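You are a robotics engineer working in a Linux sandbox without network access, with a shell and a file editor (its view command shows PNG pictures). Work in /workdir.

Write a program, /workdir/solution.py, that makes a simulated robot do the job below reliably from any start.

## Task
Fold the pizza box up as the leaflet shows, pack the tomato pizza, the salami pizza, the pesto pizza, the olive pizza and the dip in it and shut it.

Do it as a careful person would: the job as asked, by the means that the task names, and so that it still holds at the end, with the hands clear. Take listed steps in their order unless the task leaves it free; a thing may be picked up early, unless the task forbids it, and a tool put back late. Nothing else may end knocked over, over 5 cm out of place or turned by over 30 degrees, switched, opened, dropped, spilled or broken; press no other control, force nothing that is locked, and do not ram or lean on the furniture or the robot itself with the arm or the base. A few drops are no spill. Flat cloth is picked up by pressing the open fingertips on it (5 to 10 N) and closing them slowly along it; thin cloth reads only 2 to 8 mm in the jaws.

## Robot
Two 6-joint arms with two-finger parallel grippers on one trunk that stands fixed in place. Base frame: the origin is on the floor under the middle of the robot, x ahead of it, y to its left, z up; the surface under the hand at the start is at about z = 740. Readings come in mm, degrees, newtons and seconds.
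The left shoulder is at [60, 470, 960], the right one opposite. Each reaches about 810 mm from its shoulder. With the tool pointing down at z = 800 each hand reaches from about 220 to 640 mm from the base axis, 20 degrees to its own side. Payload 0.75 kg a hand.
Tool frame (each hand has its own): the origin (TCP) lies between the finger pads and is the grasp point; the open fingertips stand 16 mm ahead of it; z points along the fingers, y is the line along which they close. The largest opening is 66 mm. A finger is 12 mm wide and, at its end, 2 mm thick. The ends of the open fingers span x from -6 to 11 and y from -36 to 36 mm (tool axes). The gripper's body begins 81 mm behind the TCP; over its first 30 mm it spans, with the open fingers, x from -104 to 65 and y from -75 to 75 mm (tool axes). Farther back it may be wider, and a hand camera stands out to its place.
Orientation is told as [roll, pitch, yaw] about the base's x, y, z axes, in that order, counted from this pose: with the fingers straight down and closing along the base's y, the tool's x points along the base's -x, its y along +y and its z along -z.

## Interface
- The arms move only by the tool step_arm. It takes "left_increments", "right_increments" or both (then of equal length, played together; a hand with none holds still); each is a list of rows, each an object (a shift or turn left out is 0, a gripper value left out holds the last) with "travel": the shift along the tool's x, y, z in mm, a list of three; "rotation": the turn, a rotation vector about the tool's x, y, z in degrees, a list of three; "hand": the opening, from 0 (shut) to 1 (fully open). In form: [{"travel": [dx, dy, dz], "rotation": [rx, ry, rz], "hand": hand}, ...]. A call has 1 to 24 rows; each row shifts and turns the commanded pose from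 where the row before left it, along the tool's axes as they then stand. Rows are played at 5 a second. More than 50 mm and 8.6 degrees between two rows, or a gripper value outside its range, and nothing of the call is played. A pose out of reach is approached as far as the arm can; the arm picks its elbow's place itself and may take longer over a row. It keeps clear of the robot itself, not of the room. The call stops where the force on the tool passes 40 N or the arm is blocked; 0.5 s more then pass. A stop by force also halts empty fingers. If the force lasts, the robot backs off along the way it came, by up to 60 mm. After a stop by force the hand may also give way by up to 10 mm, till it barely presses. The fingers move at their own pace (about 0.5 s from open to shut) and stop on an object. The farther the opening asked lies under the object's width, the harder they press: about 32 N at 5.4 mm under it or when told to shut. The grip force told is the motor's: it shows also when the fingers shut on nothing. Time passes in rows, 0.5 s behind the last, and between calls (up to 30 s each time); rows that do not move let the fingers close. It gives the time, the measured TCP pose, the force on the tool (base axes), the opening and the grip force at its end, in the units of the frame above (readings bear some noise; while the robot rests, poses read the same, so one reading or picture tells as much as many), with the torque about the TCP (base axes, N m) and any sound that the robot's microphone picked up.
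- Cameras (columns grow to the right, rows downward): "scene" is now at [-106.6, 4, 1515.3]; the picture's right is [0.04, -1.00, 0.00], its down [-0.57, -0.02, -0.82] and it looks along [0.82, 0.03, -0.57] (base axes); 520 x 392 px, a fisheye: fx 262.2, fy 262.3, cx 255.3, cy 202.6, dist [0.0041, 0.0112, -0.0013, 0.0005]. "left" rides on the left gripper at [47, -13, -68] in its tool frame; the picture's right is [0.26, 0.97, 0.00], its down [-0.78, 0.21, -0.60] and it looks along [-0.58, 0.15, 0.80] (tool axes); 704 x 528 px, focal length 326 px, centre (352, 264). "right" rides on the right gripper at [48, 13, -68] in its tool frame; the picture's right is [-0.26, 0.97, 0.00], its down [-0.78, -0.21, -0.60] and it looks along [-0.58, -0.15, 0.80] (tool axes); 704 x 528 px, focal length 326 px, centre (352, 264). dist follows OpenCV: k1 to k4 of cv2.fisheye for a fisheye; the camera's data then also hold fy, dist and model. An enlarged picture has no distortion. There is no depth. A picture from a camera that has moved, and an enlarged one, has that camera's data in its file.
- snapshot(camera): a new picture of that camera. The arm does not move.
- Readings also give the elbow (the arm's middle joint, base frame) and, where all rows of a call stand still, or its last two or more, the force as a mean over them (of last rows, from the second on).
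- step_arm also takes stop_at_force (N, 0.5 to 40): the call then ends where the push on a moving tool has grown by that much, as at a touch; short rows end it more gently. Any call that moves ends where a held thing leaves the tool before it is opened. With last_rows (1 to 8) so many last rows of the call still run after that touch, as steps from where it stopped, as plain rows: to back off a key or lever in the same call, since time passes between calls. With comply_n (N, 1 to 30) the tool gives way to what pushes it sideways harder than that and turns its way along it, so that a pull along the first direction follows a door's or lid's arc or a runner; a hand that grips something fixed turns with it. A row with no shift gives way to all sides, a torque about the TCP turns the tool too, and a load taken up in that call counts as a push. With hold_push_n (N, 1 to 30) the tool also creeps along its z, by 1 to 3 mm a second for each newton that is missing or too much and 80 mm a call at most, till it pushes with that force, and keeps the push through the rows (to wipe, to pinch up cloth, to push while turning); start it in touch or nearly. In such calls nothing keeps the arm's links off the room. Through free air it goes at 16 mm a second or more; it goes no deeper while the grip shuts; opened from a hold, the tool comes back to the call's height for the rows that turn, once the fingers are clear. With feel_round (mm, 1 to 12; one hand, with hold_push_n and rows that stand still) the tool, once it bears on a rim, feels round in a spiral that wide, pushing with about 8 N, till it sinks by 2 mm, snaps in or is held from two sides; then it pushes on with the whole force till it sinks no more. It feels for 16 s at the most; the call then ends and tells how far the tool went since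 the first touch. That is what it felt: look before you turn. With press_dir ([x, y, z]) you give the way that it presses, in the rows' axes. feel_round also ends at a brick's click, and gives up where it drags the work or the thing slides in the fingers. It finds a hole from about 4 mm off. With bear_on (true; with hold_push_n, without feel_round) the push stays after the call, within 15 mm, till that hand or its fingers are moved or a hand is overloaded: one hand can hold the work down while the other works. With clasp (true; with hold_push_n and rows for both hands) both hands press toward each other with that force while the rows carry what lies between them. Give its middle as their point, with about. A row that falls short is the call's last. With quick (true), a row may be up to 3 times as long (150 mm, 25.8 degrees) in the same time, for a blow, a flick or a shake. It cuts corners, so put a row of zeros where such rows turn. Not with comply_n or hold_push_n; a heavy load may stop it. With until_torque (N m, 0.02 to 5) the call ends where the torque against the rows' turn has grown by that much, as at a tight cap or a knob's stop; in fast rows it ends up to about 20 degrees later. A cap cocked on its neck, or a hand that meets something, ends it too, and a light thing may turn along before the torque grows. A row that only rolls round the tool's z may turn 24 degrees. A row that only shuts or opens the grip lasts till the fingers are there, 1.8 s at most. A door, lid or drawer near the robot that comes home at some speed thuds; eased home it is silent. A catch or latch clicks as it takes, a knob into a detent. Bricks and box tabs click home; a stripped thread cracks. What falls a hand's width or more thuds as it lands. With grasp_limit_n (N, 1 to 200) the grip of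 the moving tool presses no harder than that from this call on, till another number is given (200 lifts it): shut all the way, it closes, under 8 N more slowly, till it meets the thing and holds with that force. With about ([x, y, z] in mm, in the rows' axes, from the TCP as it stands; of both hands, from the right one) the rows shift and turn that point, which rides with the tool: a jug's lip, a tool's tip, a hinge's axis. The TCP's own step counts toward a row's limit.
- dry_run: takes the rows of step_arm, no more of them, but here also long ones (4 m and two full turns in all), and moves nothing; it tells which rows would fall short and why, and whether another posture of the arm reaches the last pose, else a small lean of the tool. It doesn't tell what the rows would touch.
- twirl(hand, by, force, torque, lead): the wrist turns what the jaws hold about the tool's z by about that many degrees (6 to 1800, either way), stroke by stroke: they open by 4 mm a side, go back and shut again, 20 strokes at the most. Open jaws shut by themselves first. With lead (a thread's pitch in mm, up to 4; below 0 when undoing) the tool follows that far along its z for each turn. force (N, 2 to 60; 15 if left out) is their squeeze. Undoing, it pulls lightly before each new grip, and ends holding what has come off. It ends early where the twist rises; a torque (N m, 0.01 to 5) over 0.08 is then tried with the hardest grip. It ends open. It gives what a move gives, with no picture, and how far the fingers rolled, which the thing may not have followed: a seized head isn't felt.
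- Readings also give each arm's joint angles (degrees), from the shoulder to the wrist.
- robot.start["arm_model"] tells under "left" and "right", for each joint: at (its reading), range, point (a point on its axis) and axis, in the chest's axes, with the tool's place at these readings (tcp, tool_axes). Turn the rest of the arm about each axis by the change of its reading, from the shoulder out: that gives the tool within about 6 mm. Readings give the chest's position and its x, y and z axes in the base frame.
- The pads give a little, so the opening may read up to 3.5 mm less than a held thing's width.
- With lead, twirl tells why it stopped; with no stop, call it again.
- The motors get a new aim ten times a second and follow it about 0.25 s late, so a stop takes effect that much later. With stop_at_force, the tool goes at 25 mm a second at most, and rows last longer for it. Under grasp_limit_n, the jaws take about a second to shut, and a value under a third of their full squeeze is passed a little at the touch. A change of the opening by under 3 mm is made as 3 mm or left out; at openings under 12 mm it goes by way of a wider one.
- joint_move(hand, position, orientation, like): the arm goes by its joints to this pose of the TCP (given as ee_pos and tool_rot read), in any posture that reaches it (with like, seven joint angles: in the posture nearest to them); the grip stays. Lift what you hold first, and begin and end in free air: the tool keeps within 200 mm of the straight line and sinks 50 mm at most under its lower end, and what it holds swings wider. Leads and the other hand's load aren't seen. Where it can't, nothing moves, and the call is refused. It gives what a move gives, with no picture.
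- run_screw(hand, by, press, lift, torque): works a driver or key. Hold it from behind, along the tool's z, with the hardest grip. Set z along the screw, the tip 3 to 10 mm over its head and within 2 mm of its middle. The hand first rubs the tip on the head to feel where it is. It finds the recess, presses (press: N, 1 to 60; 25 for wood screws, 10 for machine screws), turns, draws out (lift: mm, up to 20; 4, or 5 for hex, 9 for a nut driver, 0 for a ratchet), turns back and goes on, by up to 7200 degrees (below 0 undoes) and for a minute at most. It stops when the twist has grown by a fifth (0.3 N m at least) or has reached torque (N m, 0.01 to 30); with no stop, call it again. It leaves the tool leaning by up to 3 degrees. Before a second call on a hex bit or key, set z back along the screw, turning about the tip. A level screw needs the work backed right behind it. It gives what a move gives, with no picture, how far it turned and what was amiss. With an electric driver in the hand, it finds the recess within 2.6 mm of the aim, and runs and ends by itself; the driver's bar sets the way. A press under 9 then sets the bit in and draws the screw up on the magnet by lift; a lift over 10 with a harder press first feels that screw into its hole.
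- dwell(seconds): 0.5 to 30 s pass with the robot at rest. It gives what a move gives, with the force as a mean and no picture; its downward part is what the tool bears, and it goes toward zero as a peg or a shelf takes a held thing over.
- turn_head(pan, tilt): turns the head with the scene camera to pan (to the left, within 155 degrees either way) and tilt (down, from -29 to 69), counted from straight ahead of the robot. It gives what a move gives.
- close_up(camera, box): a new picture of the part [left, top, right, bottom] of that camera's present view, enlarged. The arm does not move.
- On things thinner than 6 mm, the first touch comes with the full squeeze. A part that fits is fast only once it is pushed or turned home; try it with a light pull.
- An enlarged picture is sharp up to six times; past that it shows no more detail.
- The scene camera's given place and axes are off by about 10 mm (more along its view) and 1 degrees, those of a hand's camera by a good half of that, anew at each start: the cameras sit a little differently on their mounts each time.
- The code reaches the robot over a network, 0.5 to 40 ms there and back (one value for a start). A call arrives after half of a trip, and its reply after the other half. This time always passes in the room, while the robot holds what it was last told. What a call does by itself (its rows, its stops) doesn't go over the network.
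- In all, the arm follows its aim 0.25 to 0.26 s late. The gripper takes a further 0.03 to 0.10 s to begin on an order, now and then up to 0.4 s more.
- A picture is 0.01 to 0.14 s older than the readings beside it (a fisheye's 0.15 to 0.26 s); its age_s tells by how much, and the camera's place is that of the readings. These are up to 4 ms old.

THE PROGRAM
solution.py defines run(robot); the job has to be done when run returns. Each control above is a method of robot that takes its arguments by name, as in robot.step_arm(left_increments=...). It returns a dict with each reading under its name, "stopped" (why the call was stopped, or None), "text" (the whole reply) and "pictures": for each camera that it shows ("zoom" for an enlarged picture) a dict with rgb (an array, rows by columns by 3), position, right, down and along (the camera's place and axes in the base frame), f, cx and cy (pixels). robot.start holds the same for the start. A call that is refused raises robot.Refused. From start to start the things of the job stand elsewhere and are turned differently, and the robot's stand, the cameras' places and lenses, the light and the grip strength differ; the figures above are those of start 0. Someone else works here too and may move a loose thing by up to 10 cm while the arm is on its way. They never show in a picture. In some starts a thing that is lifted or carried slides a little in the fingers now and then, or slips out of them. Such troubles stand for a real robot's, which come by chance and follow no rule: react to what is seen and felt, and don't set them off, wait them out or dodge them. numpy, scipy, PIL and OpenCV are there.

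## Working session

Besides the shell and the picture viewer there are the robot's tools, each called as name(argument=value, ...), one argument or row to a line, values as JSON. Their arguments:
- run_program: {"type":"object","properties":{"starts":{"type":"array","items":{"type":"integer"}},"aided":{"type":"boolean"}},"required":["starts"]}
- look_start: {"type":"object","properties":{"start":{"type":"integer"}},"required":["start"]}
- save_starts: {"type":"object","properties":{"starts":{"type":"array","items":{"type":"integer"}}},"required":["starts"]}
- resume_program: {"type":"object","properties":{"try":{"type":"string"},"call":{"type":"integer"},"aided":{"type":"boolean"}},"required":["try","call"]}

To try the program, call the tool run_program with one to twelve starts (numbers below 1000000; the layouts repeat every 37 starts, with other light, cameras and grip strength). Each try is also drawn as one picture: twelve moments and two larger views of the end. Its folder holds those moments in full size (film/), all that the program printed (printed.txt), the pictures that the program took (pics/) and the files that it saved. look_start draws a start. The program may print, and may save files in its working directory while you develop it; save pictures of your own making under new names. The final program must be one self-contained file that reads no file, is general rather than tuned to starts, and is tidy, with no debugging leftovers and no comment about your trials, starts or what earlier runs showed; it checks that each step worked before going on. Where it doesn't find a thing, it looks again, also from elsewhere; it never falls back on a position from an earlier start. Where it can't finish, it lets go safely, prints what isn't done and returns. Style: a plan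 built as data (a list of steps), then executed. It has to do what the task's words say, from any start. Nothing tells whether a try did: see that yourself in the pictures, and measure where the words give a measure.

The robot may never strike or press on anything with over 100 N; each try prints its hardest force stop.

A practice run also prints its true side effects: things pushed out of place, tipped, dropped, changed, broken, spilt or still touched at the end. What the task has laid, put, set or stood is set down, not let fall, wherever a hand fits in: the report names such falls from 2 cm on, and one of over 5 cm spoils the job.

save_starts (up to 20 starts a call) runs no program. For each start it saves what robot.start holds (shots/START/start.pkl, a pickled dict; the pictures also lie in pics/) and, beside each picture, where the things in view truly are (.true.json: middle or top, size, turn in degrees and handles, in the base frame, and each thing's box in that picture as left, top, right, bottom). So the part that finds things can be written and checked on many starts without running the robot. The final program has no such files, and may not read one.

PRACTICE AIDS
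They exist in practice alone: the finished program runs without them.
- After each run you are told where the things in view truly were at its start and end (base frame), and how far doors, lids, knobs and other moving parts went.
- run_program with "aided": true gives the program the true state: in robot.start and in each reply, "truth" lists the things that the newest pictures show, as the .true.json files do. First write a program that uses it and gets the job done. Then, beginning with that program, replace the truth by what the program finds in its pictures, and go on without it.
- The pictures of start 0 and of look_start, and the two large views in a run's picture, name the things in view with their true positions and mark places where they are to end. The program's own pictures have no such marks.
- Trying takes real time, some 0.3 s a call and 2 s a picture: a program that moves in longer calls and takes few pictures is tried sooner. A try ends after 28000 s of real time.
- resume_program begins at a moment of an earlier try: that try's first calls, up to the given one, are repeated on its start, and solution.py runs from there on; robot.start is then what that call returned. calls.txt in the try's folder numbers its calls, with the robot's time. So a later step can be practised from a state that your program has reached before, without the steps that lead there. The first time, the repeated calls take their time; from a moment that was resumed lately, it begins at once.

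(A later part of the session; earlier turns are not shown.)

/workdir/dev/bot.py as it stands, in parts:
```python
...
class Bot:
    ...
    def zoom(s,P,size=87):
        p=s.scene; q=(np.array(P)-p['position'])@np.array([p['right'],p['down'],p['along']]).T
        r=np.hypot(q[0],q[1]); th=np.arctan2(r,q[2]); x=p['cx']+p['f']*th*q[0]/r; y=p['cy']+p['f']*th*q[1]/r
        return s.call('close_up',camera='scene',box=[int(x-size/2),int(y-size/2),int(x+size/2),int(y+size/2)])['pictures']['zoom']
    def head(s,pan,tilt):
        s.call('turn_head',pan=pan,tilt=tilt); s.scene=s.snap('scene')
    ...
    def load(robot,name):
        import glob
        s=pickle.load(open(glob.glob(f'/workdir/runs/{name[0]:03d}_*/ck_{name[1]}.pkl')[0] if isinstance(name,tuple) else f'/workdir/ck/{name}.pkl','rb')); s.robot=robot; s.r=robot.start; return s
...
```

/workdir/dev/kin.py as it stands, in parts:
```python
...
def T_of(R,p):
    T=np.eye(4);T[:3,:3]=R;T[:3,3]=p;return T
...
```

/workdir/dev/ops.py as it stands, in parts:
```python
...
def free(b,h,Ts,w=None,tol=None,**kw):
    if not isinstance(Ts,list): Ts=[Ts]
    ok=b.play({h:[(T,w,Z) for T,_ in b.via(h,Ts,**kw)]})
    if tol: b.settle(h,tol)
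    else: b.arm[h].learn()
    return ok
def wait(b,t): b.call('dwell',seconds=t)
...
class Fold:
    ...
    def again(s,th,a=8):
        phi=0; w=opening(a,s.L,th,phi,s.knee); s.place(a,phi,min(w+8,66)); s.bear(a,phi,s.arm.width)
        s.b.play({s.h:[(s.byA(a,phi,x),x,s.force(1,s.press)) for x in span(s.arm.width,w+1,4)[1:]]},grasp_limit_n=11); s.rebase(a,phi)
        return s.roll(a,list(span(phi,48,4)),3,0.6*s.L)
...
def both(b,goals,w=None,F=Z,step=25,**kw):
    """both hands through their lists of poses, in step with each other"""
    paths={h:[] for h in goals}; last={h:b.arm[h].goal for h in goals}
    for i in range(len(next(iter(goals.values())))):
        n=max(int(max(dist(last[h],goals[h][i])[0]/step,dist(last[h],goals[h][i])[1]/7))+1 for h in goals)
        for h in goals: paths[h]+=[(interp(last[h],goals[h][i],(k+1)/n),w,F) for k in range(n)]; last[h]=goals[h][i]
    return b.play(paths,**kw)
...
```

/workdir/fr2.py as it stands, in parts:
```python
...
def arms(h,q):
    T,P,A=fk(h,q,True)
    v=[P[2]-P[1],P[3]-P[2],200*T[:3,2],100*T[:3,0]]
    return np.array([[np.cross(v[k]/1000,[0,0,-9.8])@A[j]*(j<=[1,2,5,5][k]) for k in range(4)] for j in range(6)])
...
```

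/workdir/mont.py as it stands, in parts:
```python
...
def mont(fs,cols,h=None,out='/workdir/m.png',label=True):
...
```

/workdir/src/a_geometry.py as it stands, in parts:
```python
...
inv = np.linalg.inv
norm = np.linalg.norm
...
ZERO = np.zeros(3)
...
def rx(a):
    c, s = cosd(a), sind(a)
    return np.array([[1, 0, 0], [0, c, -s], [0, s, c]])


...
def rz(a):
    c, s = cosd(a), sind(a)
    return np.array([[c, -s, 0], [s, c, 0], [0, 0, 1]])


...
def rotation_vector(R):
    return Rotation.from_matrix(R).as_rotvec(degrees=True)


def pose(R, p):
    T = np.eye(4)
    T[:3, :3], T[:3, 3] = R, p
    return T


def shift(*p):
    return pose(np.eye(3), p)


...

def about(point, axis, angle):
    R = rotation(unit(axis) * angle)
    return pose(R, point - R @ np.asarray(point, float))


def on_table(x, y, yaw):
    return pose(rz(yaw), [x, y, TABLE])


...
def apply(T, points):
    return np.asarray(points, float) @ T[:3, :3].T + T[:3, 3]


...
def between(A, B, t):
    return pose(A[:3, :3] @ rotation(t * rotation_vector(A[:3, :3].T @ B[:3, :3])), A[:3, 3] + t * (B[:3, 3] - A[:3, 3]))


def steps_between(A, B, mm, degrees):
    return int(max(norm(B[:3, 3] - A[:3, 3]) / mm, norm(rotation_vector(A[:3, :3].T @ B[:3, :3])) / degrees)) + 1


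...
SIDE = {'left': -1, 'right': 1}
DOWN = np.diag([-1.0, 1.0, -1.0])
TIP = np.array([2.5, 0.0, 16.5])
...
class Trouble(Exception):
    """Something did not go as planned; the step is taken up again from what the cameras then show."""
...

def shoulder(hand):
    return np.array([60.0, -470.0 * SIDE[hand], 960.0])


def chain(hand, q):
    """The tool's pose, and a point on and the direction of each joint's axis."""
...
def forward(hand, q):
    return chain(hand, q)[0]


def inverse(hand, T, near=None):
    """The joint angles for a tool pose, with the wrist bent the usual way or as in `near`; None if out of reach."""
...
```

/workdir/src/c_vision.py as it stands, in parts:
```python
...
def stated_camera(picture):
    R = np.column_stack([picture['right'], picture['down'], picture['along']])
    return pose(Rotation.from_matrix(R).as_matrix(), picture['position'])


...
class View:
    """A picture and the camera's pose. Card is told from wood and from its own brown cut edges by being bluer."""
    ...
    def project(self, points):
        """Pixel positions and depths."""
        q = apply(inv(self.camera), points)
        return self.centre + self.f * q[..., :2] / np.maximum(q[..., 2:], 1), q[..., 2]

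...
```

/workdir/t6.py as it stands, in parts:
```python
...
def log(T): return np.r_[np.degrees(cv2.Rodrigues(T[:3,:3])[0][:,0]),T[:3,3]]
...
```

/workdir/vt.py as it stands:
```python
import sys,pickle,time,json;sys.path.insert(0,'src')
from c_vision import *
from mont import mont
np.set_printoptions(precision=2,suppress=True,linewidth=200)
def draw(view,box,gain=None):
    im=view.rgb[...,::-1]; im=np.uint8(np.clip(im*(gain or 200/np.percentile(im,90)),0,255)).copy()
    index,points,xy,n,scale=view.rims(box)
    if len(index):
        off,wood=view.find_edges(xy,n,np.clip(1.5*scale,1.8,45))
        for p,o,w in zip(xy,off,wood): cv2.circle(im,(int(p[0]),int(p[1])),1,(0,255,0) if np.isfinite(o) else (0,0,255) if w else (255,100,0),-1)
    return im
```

```bash
cd /workdir; cat > t9.py <<'EOF'
from t6 import *
OUT=pickle.load(open('all6.pkl','rb')); ims=[]
for s,(b,obs,t,x) in OUT.items():
    d=pickle.load(open(f'runs/069_start{s}/data.pkl','rb')); st=pickle.load(open(f'shots/{s}/start.pkl','rb'))
    Z=[p for h,r,p in d['pics'] if h=='zoom']; print(s,st['head pan, tilt'],st['pictures']['scene']['position'],{k:d['pics'][0][2][k] for k in('position','along','f','cx','cy')},[(p['position'],p['along'],p['f']) for p in Z])
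    B=on_table(*x[:3]); v=View(Z[0],stated_camera(Z[0]))
    f=Fit([v],b,[2,2,2,30,30,30],radii=(8,5,3,2,1.5,1.5,1.5)); E=B@inv(f.box.frame); C=E@v.camera
    print('  head error',log(inv(v.camera)@C),'doubt',f.doubt,f.matched.sum(),f.rms)
    v=View(Z[1],E@stated_camera(Z[1])); f=Fit([v],Box(B),[.01,.01,2,5,5,.01],radii=(3,2,1.5,1.5)); print('  second',log(inv(B)@f.box.frame))
    im=draw(v,f.box); G=B@inv(on_table(*t['centre'][:2],t['yaw']))
    for k in ('tomato pizza','salami pizza','pesto pizza','olive pizza','dip'):
        c=d['truth'][k]; T=on_table(*c['centre'][:2],c['yaw']); T=shift(*(B[:3,3]-[*t['centre'][:2],740]))@T; w,l,h=c['size']
        cv2.polylines(im,[np.int32(v.project(apply(T,[[a*w/2,e*l/2,10+h] for a,e in((1,1),(1,-1),(-1,-1),(-1,1))]))[0])],True,(255,0,255),1)
    for X in (200,225,250): cv2.polylines(im,[np.int32(v.project(np.array([[X,-300,743],[X,300,743]]))[0])],False,(255,255,0),1)
    ims.append(im)
mont(ims,2,520)
EOF
python3 t9.py
```

```text
2 [-11.4, 51.1] [-123.2  -16.9 1488.9] {'position': array([-126.1,   -0.1, 1483.4]), 'along': array([ 0.57, -0.  , -0.82]), 'f': 262.2, 'cx': 255.3, 'cy': 202.6} [(array([-126.1,   -0.1, 1483.4]), array([ 0.57, -0.  , -0.82]), 645.8), (array([-126.1,   -0.1, 1483.4]), array([ 0.57, -0.  , -0.82]), 645.8)]
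  head error [ 0.27  1.07 -0.24  9.34 -5.93 11.46] doubt [0.44 0.6  0.31 0.89 0.84 1.77] 199 0.23754686334607406
  second [ 0.    0.   -0.05  0.21 -0.35  0.  ]
9 [-32.9, 68.8] [-155.4  -33.3 1466.1] {'position': array([-126.1,   -0.1, 1483.4]), 'along': array([ 0.57, -0.  , -0.82]), 'f': 262.2, 'cx': 255.3, 'cy': 202.6} [(array([-126.1,   -0.1, 1483.4]), array([ 0.57, -0.  , -0.82]), 646.2), (array([-126.1,   -0.1, 1483.4]), array([ 0.57, -0.  , -0.82]), 646.2)]
  head error [-0.28 -0.74 -0.13 -5.62 11.94 10.79] doubt [0.5  0.62 0.37 0.95 0.85 1.6 ] 177 0.25006725490048526
  second [ 0.    0.   -0.05 -0.7  -0.2  -0.  ]
10 [-20.3, 68.8] [-149.5  -21.3 1466.1] {'position': array([-126.2,    0. , 1483.2]), 'along': array([ 0.57,  0.  , -0.82]), 'f': 262.2, 'cx': 255.3, 'cy': 202.6} [(array([-126.2,    0. , 1483.2]), array([ 0.57,  0.  , -0.82]), 645.8), (array([-126.2,    0. , 1483.2]), array([ 0.57,  0.  , -0.82]), 645.8)]
  head error [  0.5    0.29   0.97  -4.28 -11.79 -13.97] doubt [0.3  0.26 0.2  0.43 0.54 0.75] 245 0.2170153249166891
  second [ 0.    0.   -0.01 -0.38 -0.01 -0.  ]
11 [25.3, 68.8] [-151.6   26.3 1466.1] {'position': array([-126.2,    0.1, 1483.4]), 'along': array([ 0.57,  0.  , -0.82]), 'f': 262.2, 'cx': 255.3, 'cy': 202.6} [(array([-126.2,    0.1, 1483.4]), array([ 0.57,  0.  , -0.82]), 646.6), (array([-126.2,    0.1, 1483.4]), array([ 0.57,  0.  , -0.82]), 646.6)]
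  head error [-1.08 -0.57  0.88 -2.02  8.43 -4.19] doubt [0.15 0.17 0.11 0.57 0.4  0.95] 281 0.2398630994244843
  second [-0.    0.    0.1  -1.32 -0.03 -0.  ]
```

View /workdir/m.png

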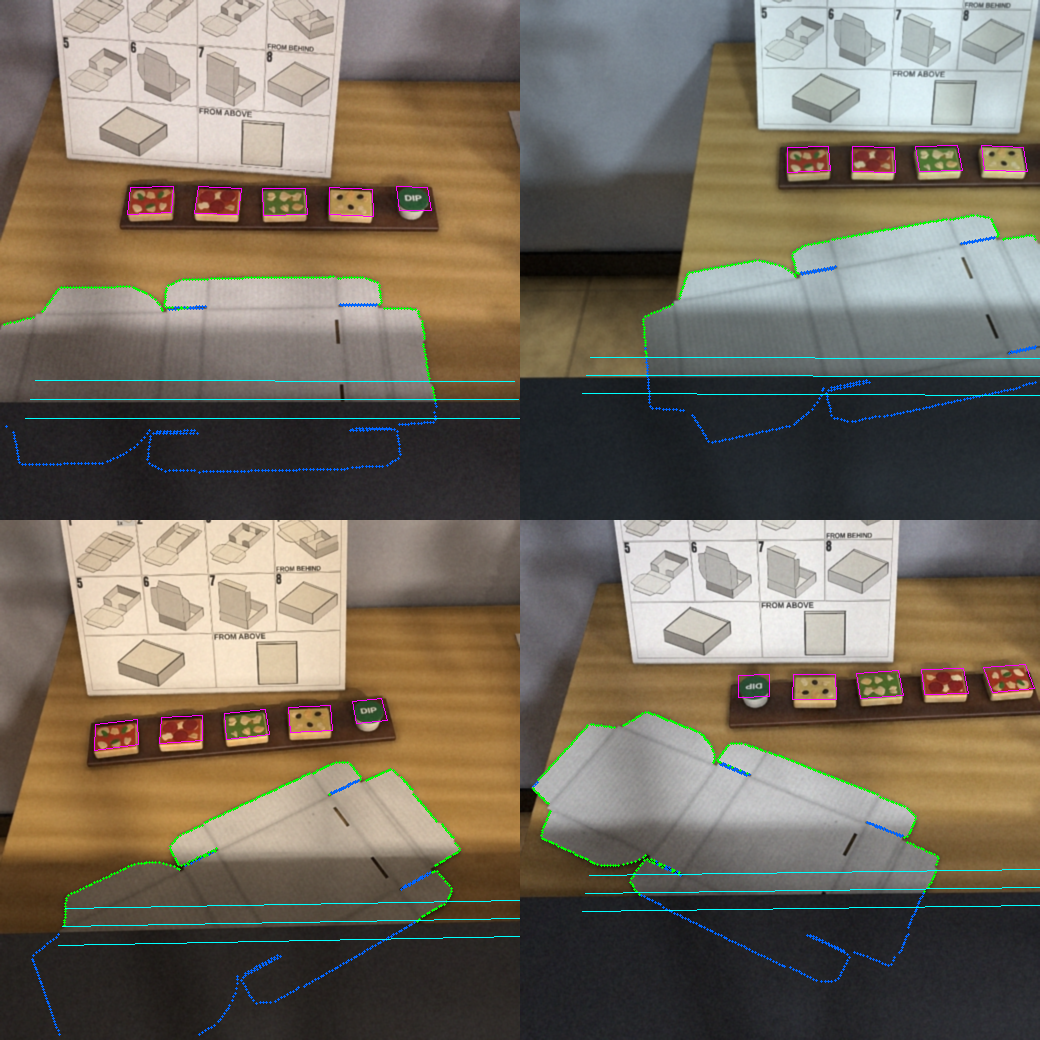

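```bash
cd /workdir; cat > t9.py <<'EOF'
from t6 import *
np.set_printoptions(precision=4)
for s in (2,9,10,11):
    d=pickle.load(open(f'runs/069_start{s}/data.pkl','rb'))
    Z=[p for h,r,p in d['pics'] if h=='zoom']; print(s,[(p['position'],p['along'],p['right'],p['f'],p['cx'],p['cy']) for p in Z]); print(log(inv(stated_camera(Z[0]))@stated_camera(Z[1])))
    g=[np.float32(cv2.cvtColor(p['rgb'],cv2.COLOR_RGB2GRAY)) for p in Z]
    for name,sl in (('leaflet',np.s_[20:140,130:330]),('food',np.s_[140:230,120:440]),('blank',np.s_[200:360,10:510])):
        M=cv2.findTransformECC(g[0][sl],g[1][sl],np.eye(2,3,dtype=np.float32),cv2.MOTION_TRANSLATION)[1]; print('  ',name,M[:,2])
    print([r['head pan, tilt'] for h,r,p in d['pics'] if h=='zoom'],[r['chest axes'] for h,r,p in d['pics'] if h=='zoom'])
EOF
python3 t9.py
```

```text
2 [(array([-126.1,   -0.1, 1483.4]), array([ 0.5745, -0.0005, -0.8185]), array([-0.0008, -1.    ,  0.    ]), 645.8, 296.5, 279.7), (array([-126.1,   -0.1, 1483.4]), array([ 0.5744, -0.0004, -0.8185]), array([-0.0008, -1.    ,  0.    ]), 645.8, 296.5, 279.7)]
[-0.0047 -0.0029 -0.0029  0.      0.      0.    ]
   leaflet [ 0.5192 -0.225 ]
   food [ 0.4343 -0.2091]
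   blank [ 0.3702 -0.1955]
[[0.0, 54.9], [0.0, 54.9]] [[[1.0, 0.0, 0.0], [0.0, 1.0, 0.0], [0.0, 0.0, 1.0]], [[1.0, 0.0, 0.0], [0.0, 1.0, 0.0], [0.0, 0.0, 1.0]]]
9 [(array([-126.1,   -0.1, 1483.4]), array([ 0.5749, -0.0009, -0.8182]), array([-0.0016, -1.    ,  0.    ]), 646.2, 296.5, 276.6), (array([-126.1,   -0.1, 1483.4]), array([ 0.5749, -0.0009, -0.8182]), array([-0.0015, -1.    ,  0.    ]), 646.2, 296.5, 276.6)]
[ 0.     -0.0016 -0.0023  0.      0.      0.    ]
   leaflet [0.5315 0.2799]
   food [0.4412 0.3034]
   blank [0.3608 0.2814]
[[-0.1, 54.9], [-0.1, 54.9]] [[[1.0, 0.0, 0.0], [0.0, 1.0, 0.0], [0.0, 0.0, 1.0]], [[1.0, 0.0, 0.0], [0.0, 1.0, 0.0], [0.0, 0.0, 1.0]]]
10 [(array([-126.2,    0. , 1483.2]), array([ 0.5739,  0.    , -0.8189]), array([ 0., -1.,  0.]), 645.8, 296.5, 279.7), (array([-126.2,    0. , 1483.2]), array([ 0.5739,  0.    , -0.8189]), array([ 0.0001, -1.    ,  0.    ]), 645.8, 296.5, 279.7)]
[-0.     -0.0016 -0.0052  0.      0.      0.    ]
   leaflet [0.2737 0.191 ]
   food [0.1833 0.1845]
   blank [0.1953 0.1717]
[[0.0, 55.0], [0.0, 55.0]] [[[1.0, 0.0, 0.0], [0.0, 1.0, 0.0], [0.0, 0.0, 1.0]], [[1.0, 0.0, 0.0], [0.0, 1.0, 0.0], [0.0, 0.0, 1.0]]]
11 [(array([-126.2,    0.1, 1483.4]), array([ 0.5747,  0.0005, -0.8184]), array([ 0.0009, -1.    ,  0.    ]), 646.6, 293.5, 279.7), (array([-126.2,    0.1, 1483.4]), array([ 0.5747,  0.0005, -0.8184]), array([ 0.0009, -1.    ,  0.    ]), 646.6, 293.5, 279.7)]
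[ 0.     -0.      0.0029  0.      0.      0.    ]
   leaflet [-0.8824  0.7977]
   food [-0.7443  0.723 ]
   blank [-0.6332  0.7734]
[[0.1, 54.9], [0.0, 54.9]] [[[1.0, 0.0, 0.0], [0.0, 1.0, 0.0], [0.0, 0.0, 1.0]], [[1.0, 0.0, 0.0], [0.0, 1.0, 0.0], [0.0, 0.0, 1.0]]]
```

```bash
cd /workdir; cp solution.py dev/survey_run.py; cat > solution.py <<'EOF'
import sys,time
sys.path.insert(0,'/workdir/dev')
from ops import *
import cv2
np.set_printoptions(precision=3)
def run(robot):
    b=Bot(robot); PK={h:T_of(R0,[260,-400*SIDE[h],980]) for h in SIDE}; both(b,{h:[PK[h]] for h in SIDE})
    b.head(0,40); ref=[]
    def z(tag):
        t0=time.time(); p=b.zoom([520,0,740],87); g=np.float32(cv2.cvtColor(p['rgb'],cv2.COLOR_RGB2GRAY)); ref.append(g)
        print(tag,cv2.findTransformECC(ref[0],g,np.eye(2,3,dtype=np.float32),cv2.MOTION_TRANSLATION)[1][:,2],p['along'],p['position'],p['f'],p['cx'],p['cy'],p.get('age_s'),b.r['clock'],round(time.time()-t0,1))
    z('first'); z('again'); wait(b,1); z('1s'); wait(b,5); z('5s'); wait(b,30); z('30s'); z('again')
    for i in range(4):
        free(b,'right',shift(60*(i%2==0),40*(i%2==0),0)@PK['right']); z('moved')
    wait(b,3); z('3s')
EOF
```

```text
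(no output)
```

run_program(
  starts=[11],
  aided=true,
)

```text
start 11: the program ran to its end; ended at 51 s after 22 calls; force stops 0; side effects: none; picture: runs/070_start11/film.png
truly, at the start (base frame, mm): pizza box middle [289.0, 62.0, 741.0], turned -27.0 degrees; tomato pizza middle [563.0, -284.0, 759.0], turned 95.0 degrees; pizza box inside top [290.0, 64.0, 743.0], turned -27.0 degrees; salami pizza middle [559.0, -186.0, 759.0], turned 90.0 degrees; pesto pizza middle [555.0, -88.0, 759.0], turned 94.0 degrees; olive pizza middle [552.0, 10.0, 759.0], turned 89.0 degrees; dip middle [548.0, 101.0, 763.0], turned 92.0 degrees; microphone capsule middle [298.0, -722.0, 763.0], turned 180.0 degrees; capsule holder middle [298.0, -722.0, 748.0], turned -90.0 degrees; microphone dock middle [378.0, -607.0, 755.0], turned -90.0 degrees; pizza box back wall middle [342.0, 167.0, 741.0], turned to -0.0 degrees (shut 90.0, open 0.0); channel ring middle [448.0, -722.0, 744.0], turned 180.0 degrees; pizza box right side middle [389.0, 12.0, 741.0], turned to 0.0 degrees (shut 90.0, open 0.0); pizza box right back ear middle [441.0, 116.0, 741.0], turned to 0.0 degrees (shut 90.0, open 0.0); pizza box left side middle [189.0, 113.0, 741.0], turned to 0.0 degrees (shut 90.0, open 0.0); pizza box left back ear middle [242.0, 216.0, 741.0], turned to 0.0 degrees (shut 90.0, open 0.0)
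truly, at the end (base frame, mm): pizza box middle [289.0, 62.0, 741.0], turned -27.0 degrees; tomato pizza middle [563.0, -284.0, 759.0], turned 95.0 degrees; pizza box inside top [290.0, 64.0, 743.0], turned -27.0 degrees; salami pizza middle [559.0, -186.0, 759.0], turned 90.0 degrees; pesto pizza middle [555.0, -88.0, 759.0], turned 94.0 degrees; olive pizza middle [552.0, 10.0, 759.0], turned 89.0 degrees; dip middle [548.0, 101.0, 763.0], turned 92.0 degrees; battery barrel middle [298.0, -397.0, 783.0], turned -90.0 degrees; slim battery middle [298.0, -449.0, 769.0], turned 180.0 degrees; slim battery middle [298.0, -489.0, 769.0], turned 180.0 degrees; cell holder middle [298.0, -437.0, 753.0], turned -90.0 degrees; microphone handle middle [418.0, -407.0, 792.0], turned -90.0 degrees; pizza box left lid wing middle [303.0, 315.0, 741.0], turned to 0.0 degrees (shut 90.0, open 0.0); pizza box left back ear middle [242.0, 216.0, 741.0], turned to 0.0 degrees (shut 90.0, open 0.0); pizza box lid flap middle [440.0, 362.0, 741.0], turned to 0.0 degrees (shut 90.0, open 0.0); pizza box lid middle [392.0, 266.0, 741.0], turned to 0.0 degrees (shut 90.0, open 0.0)
truly, parts that move: pizza box back wall turns from 90 (shut) to 0 (open) degrees: -0 at the start, -0 to -0 on the way, -0 at the end; pizza box right side turns from 90 (shut) to 0 (open) degrees: 0 at the start, 0 to 0 on the way, 0 at the end; pizza box right back ear turns from 90 (shut) to 0 (open) degrees: 0 at the start, 0 to 0 on the way, 0 at the end; pizza box left side turns from 90 (shut) to 0 (open) degrees: 0 at the start, 0 to 0 on the way, 0 at the end; pizza box left back ear turns from 90 (shut) to 0 (open) degrees: 0 at the start, 0 to 0 on the way, 0 at the end; pizza box left lid wing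 turns from 90 (shut) to 0 (open) degrees: 0 at the start, 0 to 0 on the way, 0 at the end; pizza box lid flap turns from 90 (shut) to 0 (open) degrees: 0 at the start, 0 to 0 on the way, 0 at the end; pizza box lid turns from 90 (shut) to 0 (open) degrees: 0 at the start, 0 to 0 on the way, 0 at the end
first [-0. -0.] [ 0.766 -0.001 -0.643] [-110.5   -0.1 1506.6] 1486.0 264.9 -24.8 0.219 4.7 0.9
again [-0.433  0.673] [ 0.766 -0.001 -0.643] [-110.5   -0.1 1506.6] 1486.0 264.9 -24.8 0.226 4.7 0.7
1s [-1.258  2.095] [ 0.766 -0.001 -0.643] [-110.5   -0.1 1506.6] 1486.0 264.9 -24.8 0.222 6.3 0.8
5s [-1.263  2.113] [ 0.766 -0.001 -0.643] [-110.5   -0.1 1506.6] 1486.0 264.9 -24.8 0.246 11.9 0.9
30s [-1.242  2.106] [ 0.766 -0.001 -0.643] [-110.5   -0.1 1506.6] 1486.0 264.9 -24.8 0.24 42.5 1.2
again [-1.242  2.106] [ 0.766 -0.001 -0.643] [-110.5   -0.1 1506.6] 1486.0 264.9 -24.8 0.233 42.5 0.9
moved [-1.325  2.055] [ 0.766 -0.001 -0.643] [-110.4   -0.1 1506.6] 1486.0 264.9 -24.8 0.216 43.7 0.9
moved [-1.189  2.131] [ 0.766 -0.001 -0.643] [-110.5   -0.1 1506.6] 1486.0 264.9 -24.8 0.221 45.0 1.0
moved [-1.303  2.056] [ 0.766 -0.001 -0.643] [-110.4   -0.1 1506.6] 1486.0 264.9 -24.8 0.237 46.2 0.9
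moved [-1.23   2.092] [ 0.766 -0.001 -0.643] [-110.5   -0.1 1506.6] 1486.0 264.9 -24.8 0.242 47.3 0.9
3s [-1.235  2.104] [ 0.766 -0.001 -0.643] [-110.5   -0.1 1506.6] 1486.0 264.9 -24.8 0.219 50.9 1.3
```

```bash
cd /workdir; python3 - <<'EOF'
import pickle
S=pickle.load(open('dev/survey.pkl','rb'))
for h in S: print(h,S[h][:10])
EOF
cat > src/b_servo.py <<'EOF'
from a_geometry import *


# ---------------------------------------------------------------------------- driving soft joints

OPEN = 66.0
STIFFNESS = np.array([2.5, 3.3, 2.9, 1.5, 2.0, 1.0])  # N m per degree
# Degrees that each joint sags: per N m of the upper arm, the forearm, the hand's length and its width, and always.
SAG = np.array([[0, 0, 0, 0, 0], [0.35, 0.18, 0.16, -0.02, 0.15], [0, 0.12, 0.05, 0.06, 0.08],
                [0, 0, 0.42, -0.06, 0], [0, 0, 0.2, -0.08, 0], [0, 0, 0, -0.17, 0]])
# Degrees that friction holds each joint back: always, and per N m of load.
FRICTION = np.array([[0.2, 0], [0.53, 0.1], [0.43, 0.03], [0.23, 0.05], [0.35, 0], [0.24, 0]])

# One fifth of a second of motion: where the tool shall be, the opening, and the force it shall exert. None keeps the last.
Row = namedtuple('Row', 'pose width push', defaults=(None, None))


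def sag_and_friction(hand, q):
    T, points, spins = chain(hand, q)
    levers = np.array([points[2] - points[1], points[3] - points[2], 100 * T[:3, 2], 100 * T[:3, 0]])
    torques = spins @ np.cross(levers, [0, 0, -0.0098]).T
    torques[2:, 0] = torques[3:, 1] = 0
    return (SAG[:, :4] * torques).sum(1) + SAG[:, 4], FRICTION[:, 0] + FRICTION[:, 1] * abs(torques @ [1.9, 1.3, 1, -0.15])


class Arm:
    """One arm: how its readings map to the room, and what it has been told."""

    def __init__(self, hand, reply):
        self.hand, self.offsets, self.base, self.mount = hand, np.zeros(6), np.eye(4), None
        self.ahead = np.zeros(6)
        self.read(reply)
        self.restart(self.reading, known=False)

    def read(self, reply):
        R = Rotation.from_euler('xyz', reply[self.hand + '_tool_rot'], degrees=True).as_matrix() @ DOWN
        self.reading = pose(R, reply[self.hand + '_ee_pos'])
        angles = np.delete(reply[self.hand + '_joint angles'], 2)
        exact = inverse(self.hand, self.reading, angles)
        self.q = exact if exact is not None and abs(exact - angles).max() < 3 else angles
        self.width, self.squeeze = reply[self.hand + '_width'], reply[self.hand + '_grasp_force']
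        self.force = np.array(reply[self.hand + '_force'])
        self.unexplained = self.force + self.strain(self.q, self.ahead)

    def restart(self, command, known):
        """Take the arm to have this command; after a stop it is known only roughly."""
        self.command, self.known, self.aimed, self.goal = command, known, self.q.copy(), self.tool()
        self.sense, self.lead, self.bias, self.push = np.zeros(6), np.zeros(6), np.zeros(6), ZERO

    def tool(self):
        """Where the tool truly is."""
        return self.base @ forward(self.hand, self.q + self.offsets)

    def error(self):
        return apply(self.tool(), TIP) - apply(self.goal, TIP)

    def joints(self, T):
        q = inverse(self.hand, inv(self.base) @ T, self.aimed + self.offsets)
        if q is None:
            raise Trouble(f'out of the {self.hand} hand\'s reach')
        return q - self.offsets

    def strain(self, q, ahead):
        """The force that the motors exert at the tool when the command is this far ahead of the joints."""
        T, points, spins = chain(self.hand, q)
        J = np.hstack([np.cross(spins, T[:3, 3] - points) / 1000, spins])
        return np.linalg.lstsq(J, STIFFNESS * ahead, rcond=1e-3)[0][:3]

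    def aim(self, T, push):
        """The command that brings the tool to T against sag and friction and makes it push, short of a force stop."""
        q = self.joints(T)
        if push is not None:
            self.push = np.array(push, float)
        _, points, spins = chain(self.hand, q)
        lead = np.cross(spins, apply(T, TIP) - points) @ self.push / 1000 / STIFFNESS
        self.sense = np.clip(self.sense + (q - self.aimed + 0.3 * (lead - self.lead)) / 0.04, -1, 1)
        self.aimed, self.lead, self.goal = q, lead, T
        sag, friction = sag_and_friction(self.hand, q)
        for share in np.arange(1, 0.2, -0.05):
            self.ahead = share * lead + self.sense * friction - sag - self.bias
            if not self.push.any() or norm(self.unexplained - self.strain(q, self.ahead)) < 32:
                break
        return forward(self.hand, q + self.ahead)


def line(start, poses, width=None, push=ZERO, mm=25, degrees=7):
    """Rows that lead straight from pose to pose."""
    rows = []
    for T in poses:
        n = steps_between(start, T, mm, degrees)
        rows += [Row(between(start, T, (i + 1) / n), width, push) for i in range(n)]
        start = T
    return rows


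class Body:
    """The robot's controls, with both arms kept track of."""

    def __init__(self, robot):
        self.robot, self.clicks = robot, 0
        self.arms = {hand: Arm(hand, robot.start) for hand in SIDE}

    def call(self, name, **arguments):
        try:
            reply = getattr(self.robot, name)(**arguments)
        except self.robot.Refused as refusal:
            raise Trouble(f'{name} was refused: {refusal}') from None
        if 'left_ee_pos' in reply:
            for arm in self.arms.values():
                arm.read(reply)
        self.clicks += sum(text.count('click') for text in reply['text'].split('\n') if text.startswith('heard'))
        return reply

    def wait(self, seconds):
        self.call('dwell', seconds=seconds)

    def increments(self, paths):
        """The paths as step_arm takes them, and for each of its rows the path's row that it serves."""
        rows, serves = {hand: [] for hand in paths}, []
        for i in range(max(map(len, paths.values()))):
            moves, n = {}, 1
            for hand, path in paths.items():
                arm, row = self.arms[hand], Row(*path[min(i, len(path) - 1)])
                before, pushed = arm.command, norm(arm.push)
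                if i < len(path):
                    arm.command = arm.aim(row.pose, row.push)
                moves[hand] = before, arm.command, row.width
                n = max(n, steps_between(before, arm.command, 48, 8.4), int(np.ceil((norm(arm.push) - pushed) / 4.1)))
            for hand, (A, B, width) in moves.items():
                for k in range(n):
                    step = inv(between(A, B, k / n)) @ between(A, B, (k + 1) / n)
                    grip = {} if width is None else {'hand': float(np.clip(width / OPEN, 0, 1))}
                    rows[hand].append({'travel': step[:3, 3].tolist(), 'rotation': rotation_vector(step[:3, :3]).tolist(), **grip})
            serves += [i] * n
        return rows, serves

    def play(self, paths, squeeze=None, carrying=False):
        """Plays rows for one hand or both. Card that slips from the jaws ends nothing, unless it was being carried."""
        try:
            rows, serves = self.increments(paths)
        except Trouble:
            self.lose_track(paths)
            raise
        size = -(-len(serves) // -(-len(serves) // 24))
        limit = {} if squeeze is None else {'grasp_limit_n': squeeze}
        for i in range(0, len(serves), size):
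            reply = self.call('step_arm', **{hand + '_increments': part[i:i + size] for hand, part in rows.items()}, **limit)
            why = reply['stopped'] or ('out of reach' if 'out of reach' in reply['text'] else '')
            if why:
                self.lose_track(paths)
                if carrying or 'held thing' not in why:
                    raise Trouble(why[:100])
                done = serves[min(i + int(why.split()[3]), len(serves)) - 1]
                return self.play({hand: path[min(done, len(path) - 1):] for hand, path in paths.items()}, squeeze)

    def lose_track(self, hands):
        for hand in hands:
            self.arms[hand].restart(self.arms[hand].reading, known=False)

    def regain_track(self, hand):
        """A joint move to where the arm is makes its command known again. It must be in free air."""
        arm = self.arms[hand]
        T = arm.reading
        angles = Rotation.from_matrix(T[:3, :3] @ DOWN).as_euler('xyz', degrees=True)
        self.call('joint_move', hand=hand, position=T[:3, 3].tolist(), orientation=angles.tolist(), like=np.insert(arm.q, 2, 0).tolist())
        arm.restart(T, known=True)

    def move(self, hand, poses, width=None, within=None, mm=25, **options):
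        """Through free air, straight from pose to pose; with `within`, till the fingertips are that near to the last."""
        self.play({hand: line(self.arms[hand].goal, poses, width, mm=mm)}, **options)
        if within:
            self.settle(hand, within, **options)

    def move_both(self, poses, width=None):
        """Both hands in step, each through its poses."""
        paths = {hand: [] for hand in poses}
        for stage in zip(*poses.values()):
            starts = [paths[hand][-1].pose if paths[hand] else self.arms[hand].goal for hand in poses]
            n = max(steps_between(A, B, 25, 7) for A, B in zip(starts, stage))
            for hand, A, B in zip(poses, starts, stage):
                paths[hand] += [Row(between(A, B, (i + 1) / n), width, ZERO) for i in range(n)]
        self.play(paths)

    def settle(self, hand, within, **options):
        arm = self.arms[hand]
        for _ in range(4):
            arm.bias = np.clip(arm.bias + np.clip(0.7 * (arm.q - arm.aimed) * (abs(arm.sense) > 0.9), -0.6, 0.6), -1.1, 1.1)
            if norm(arm.error()) < within:
                break
            arm.aimed = arm.q.copy()
            self.play({hand: [Row(arm.goal)]}, **options)
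EOF
python3 - <<'EOF'
s=open('/workdir/src/a_geometry.py').read()
s=s.replace("import cv2\n","from collections import namedtuple\nfrom functools import partial\nfrom itertools import product\n\nimport cv2\n",1)
s=s.replace('''def about(point''','''def twist_of(T):
    return np.append(np.degrees(cv2.Rodrigues(T[:3, :3])[0]), T[:3, 3])


def about(point''')
s=s.replace('''def shoulder(hand):''','''def leaning(hand, lean, yaw=0):
    """The axes of a tool that points down, turned by `yaw`, and then leans toward its own arm's side."""
    return rx(lean * SIDE[hand]) @ rz(yaw) @ DOWN


def low_tip(R, y=0.0):
    """The corner of a fingertip that touches a level surface first."""
    return TIP + [5 * np.clip(-8 * R[2, 0], -1, 1), y, 0]


def shoulder(hand):''')
open('/workdir/src/a_geometry.py','w').write(s)
EOF
grep -h "heard" runs/056_start0/*.txt | head -3; ls runs/056_start0 | grep -v ck_; head -5 runs/056_start0/calls.txt
```

```text
left [(60, 100, 0, 0, 90, 170), (0, 280, -45, 0, -45, 260), (60, 100, 30, -30, -90, 260), (60, 0, -45, 0, 90, 260), (-60, 200, 0, 45, -90, 260), (60, 280, 0, -30, -90, 210), (60, 100, -30, 30, -135, 260), (0, 200, 30, 0, 0, 210), (60, 200, 0, -45, 180, 210), (60, 280, -30, 30, -135, 260)]
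right [(60, 0, 0, 0, 180, 260), (60, -150, 45, 0, -135, 210), (60, -80, -30, -30, 90, 260), (-60, -80, 0, 45, 90, 260), (60, 100, 20, -20, 45, 260), (0, -80, -30, -30, 180, 210), (0, 0, 45, 0, 45, 260), (60, 0, 30, 30, -45, 210), (60, -150, 0, -45, 180, 210), (60, -80, 45, 0, 180, 260)]
  # 392 ['heard: click, click']
calls.txt
film
film.png
pics
printed.txt
solution.py
1 1.3 s turn_head
2 1.3 s snapshot
3 1.3 s snapshot
4 4.5 s step_arm
5 5.4 s step_arm
```

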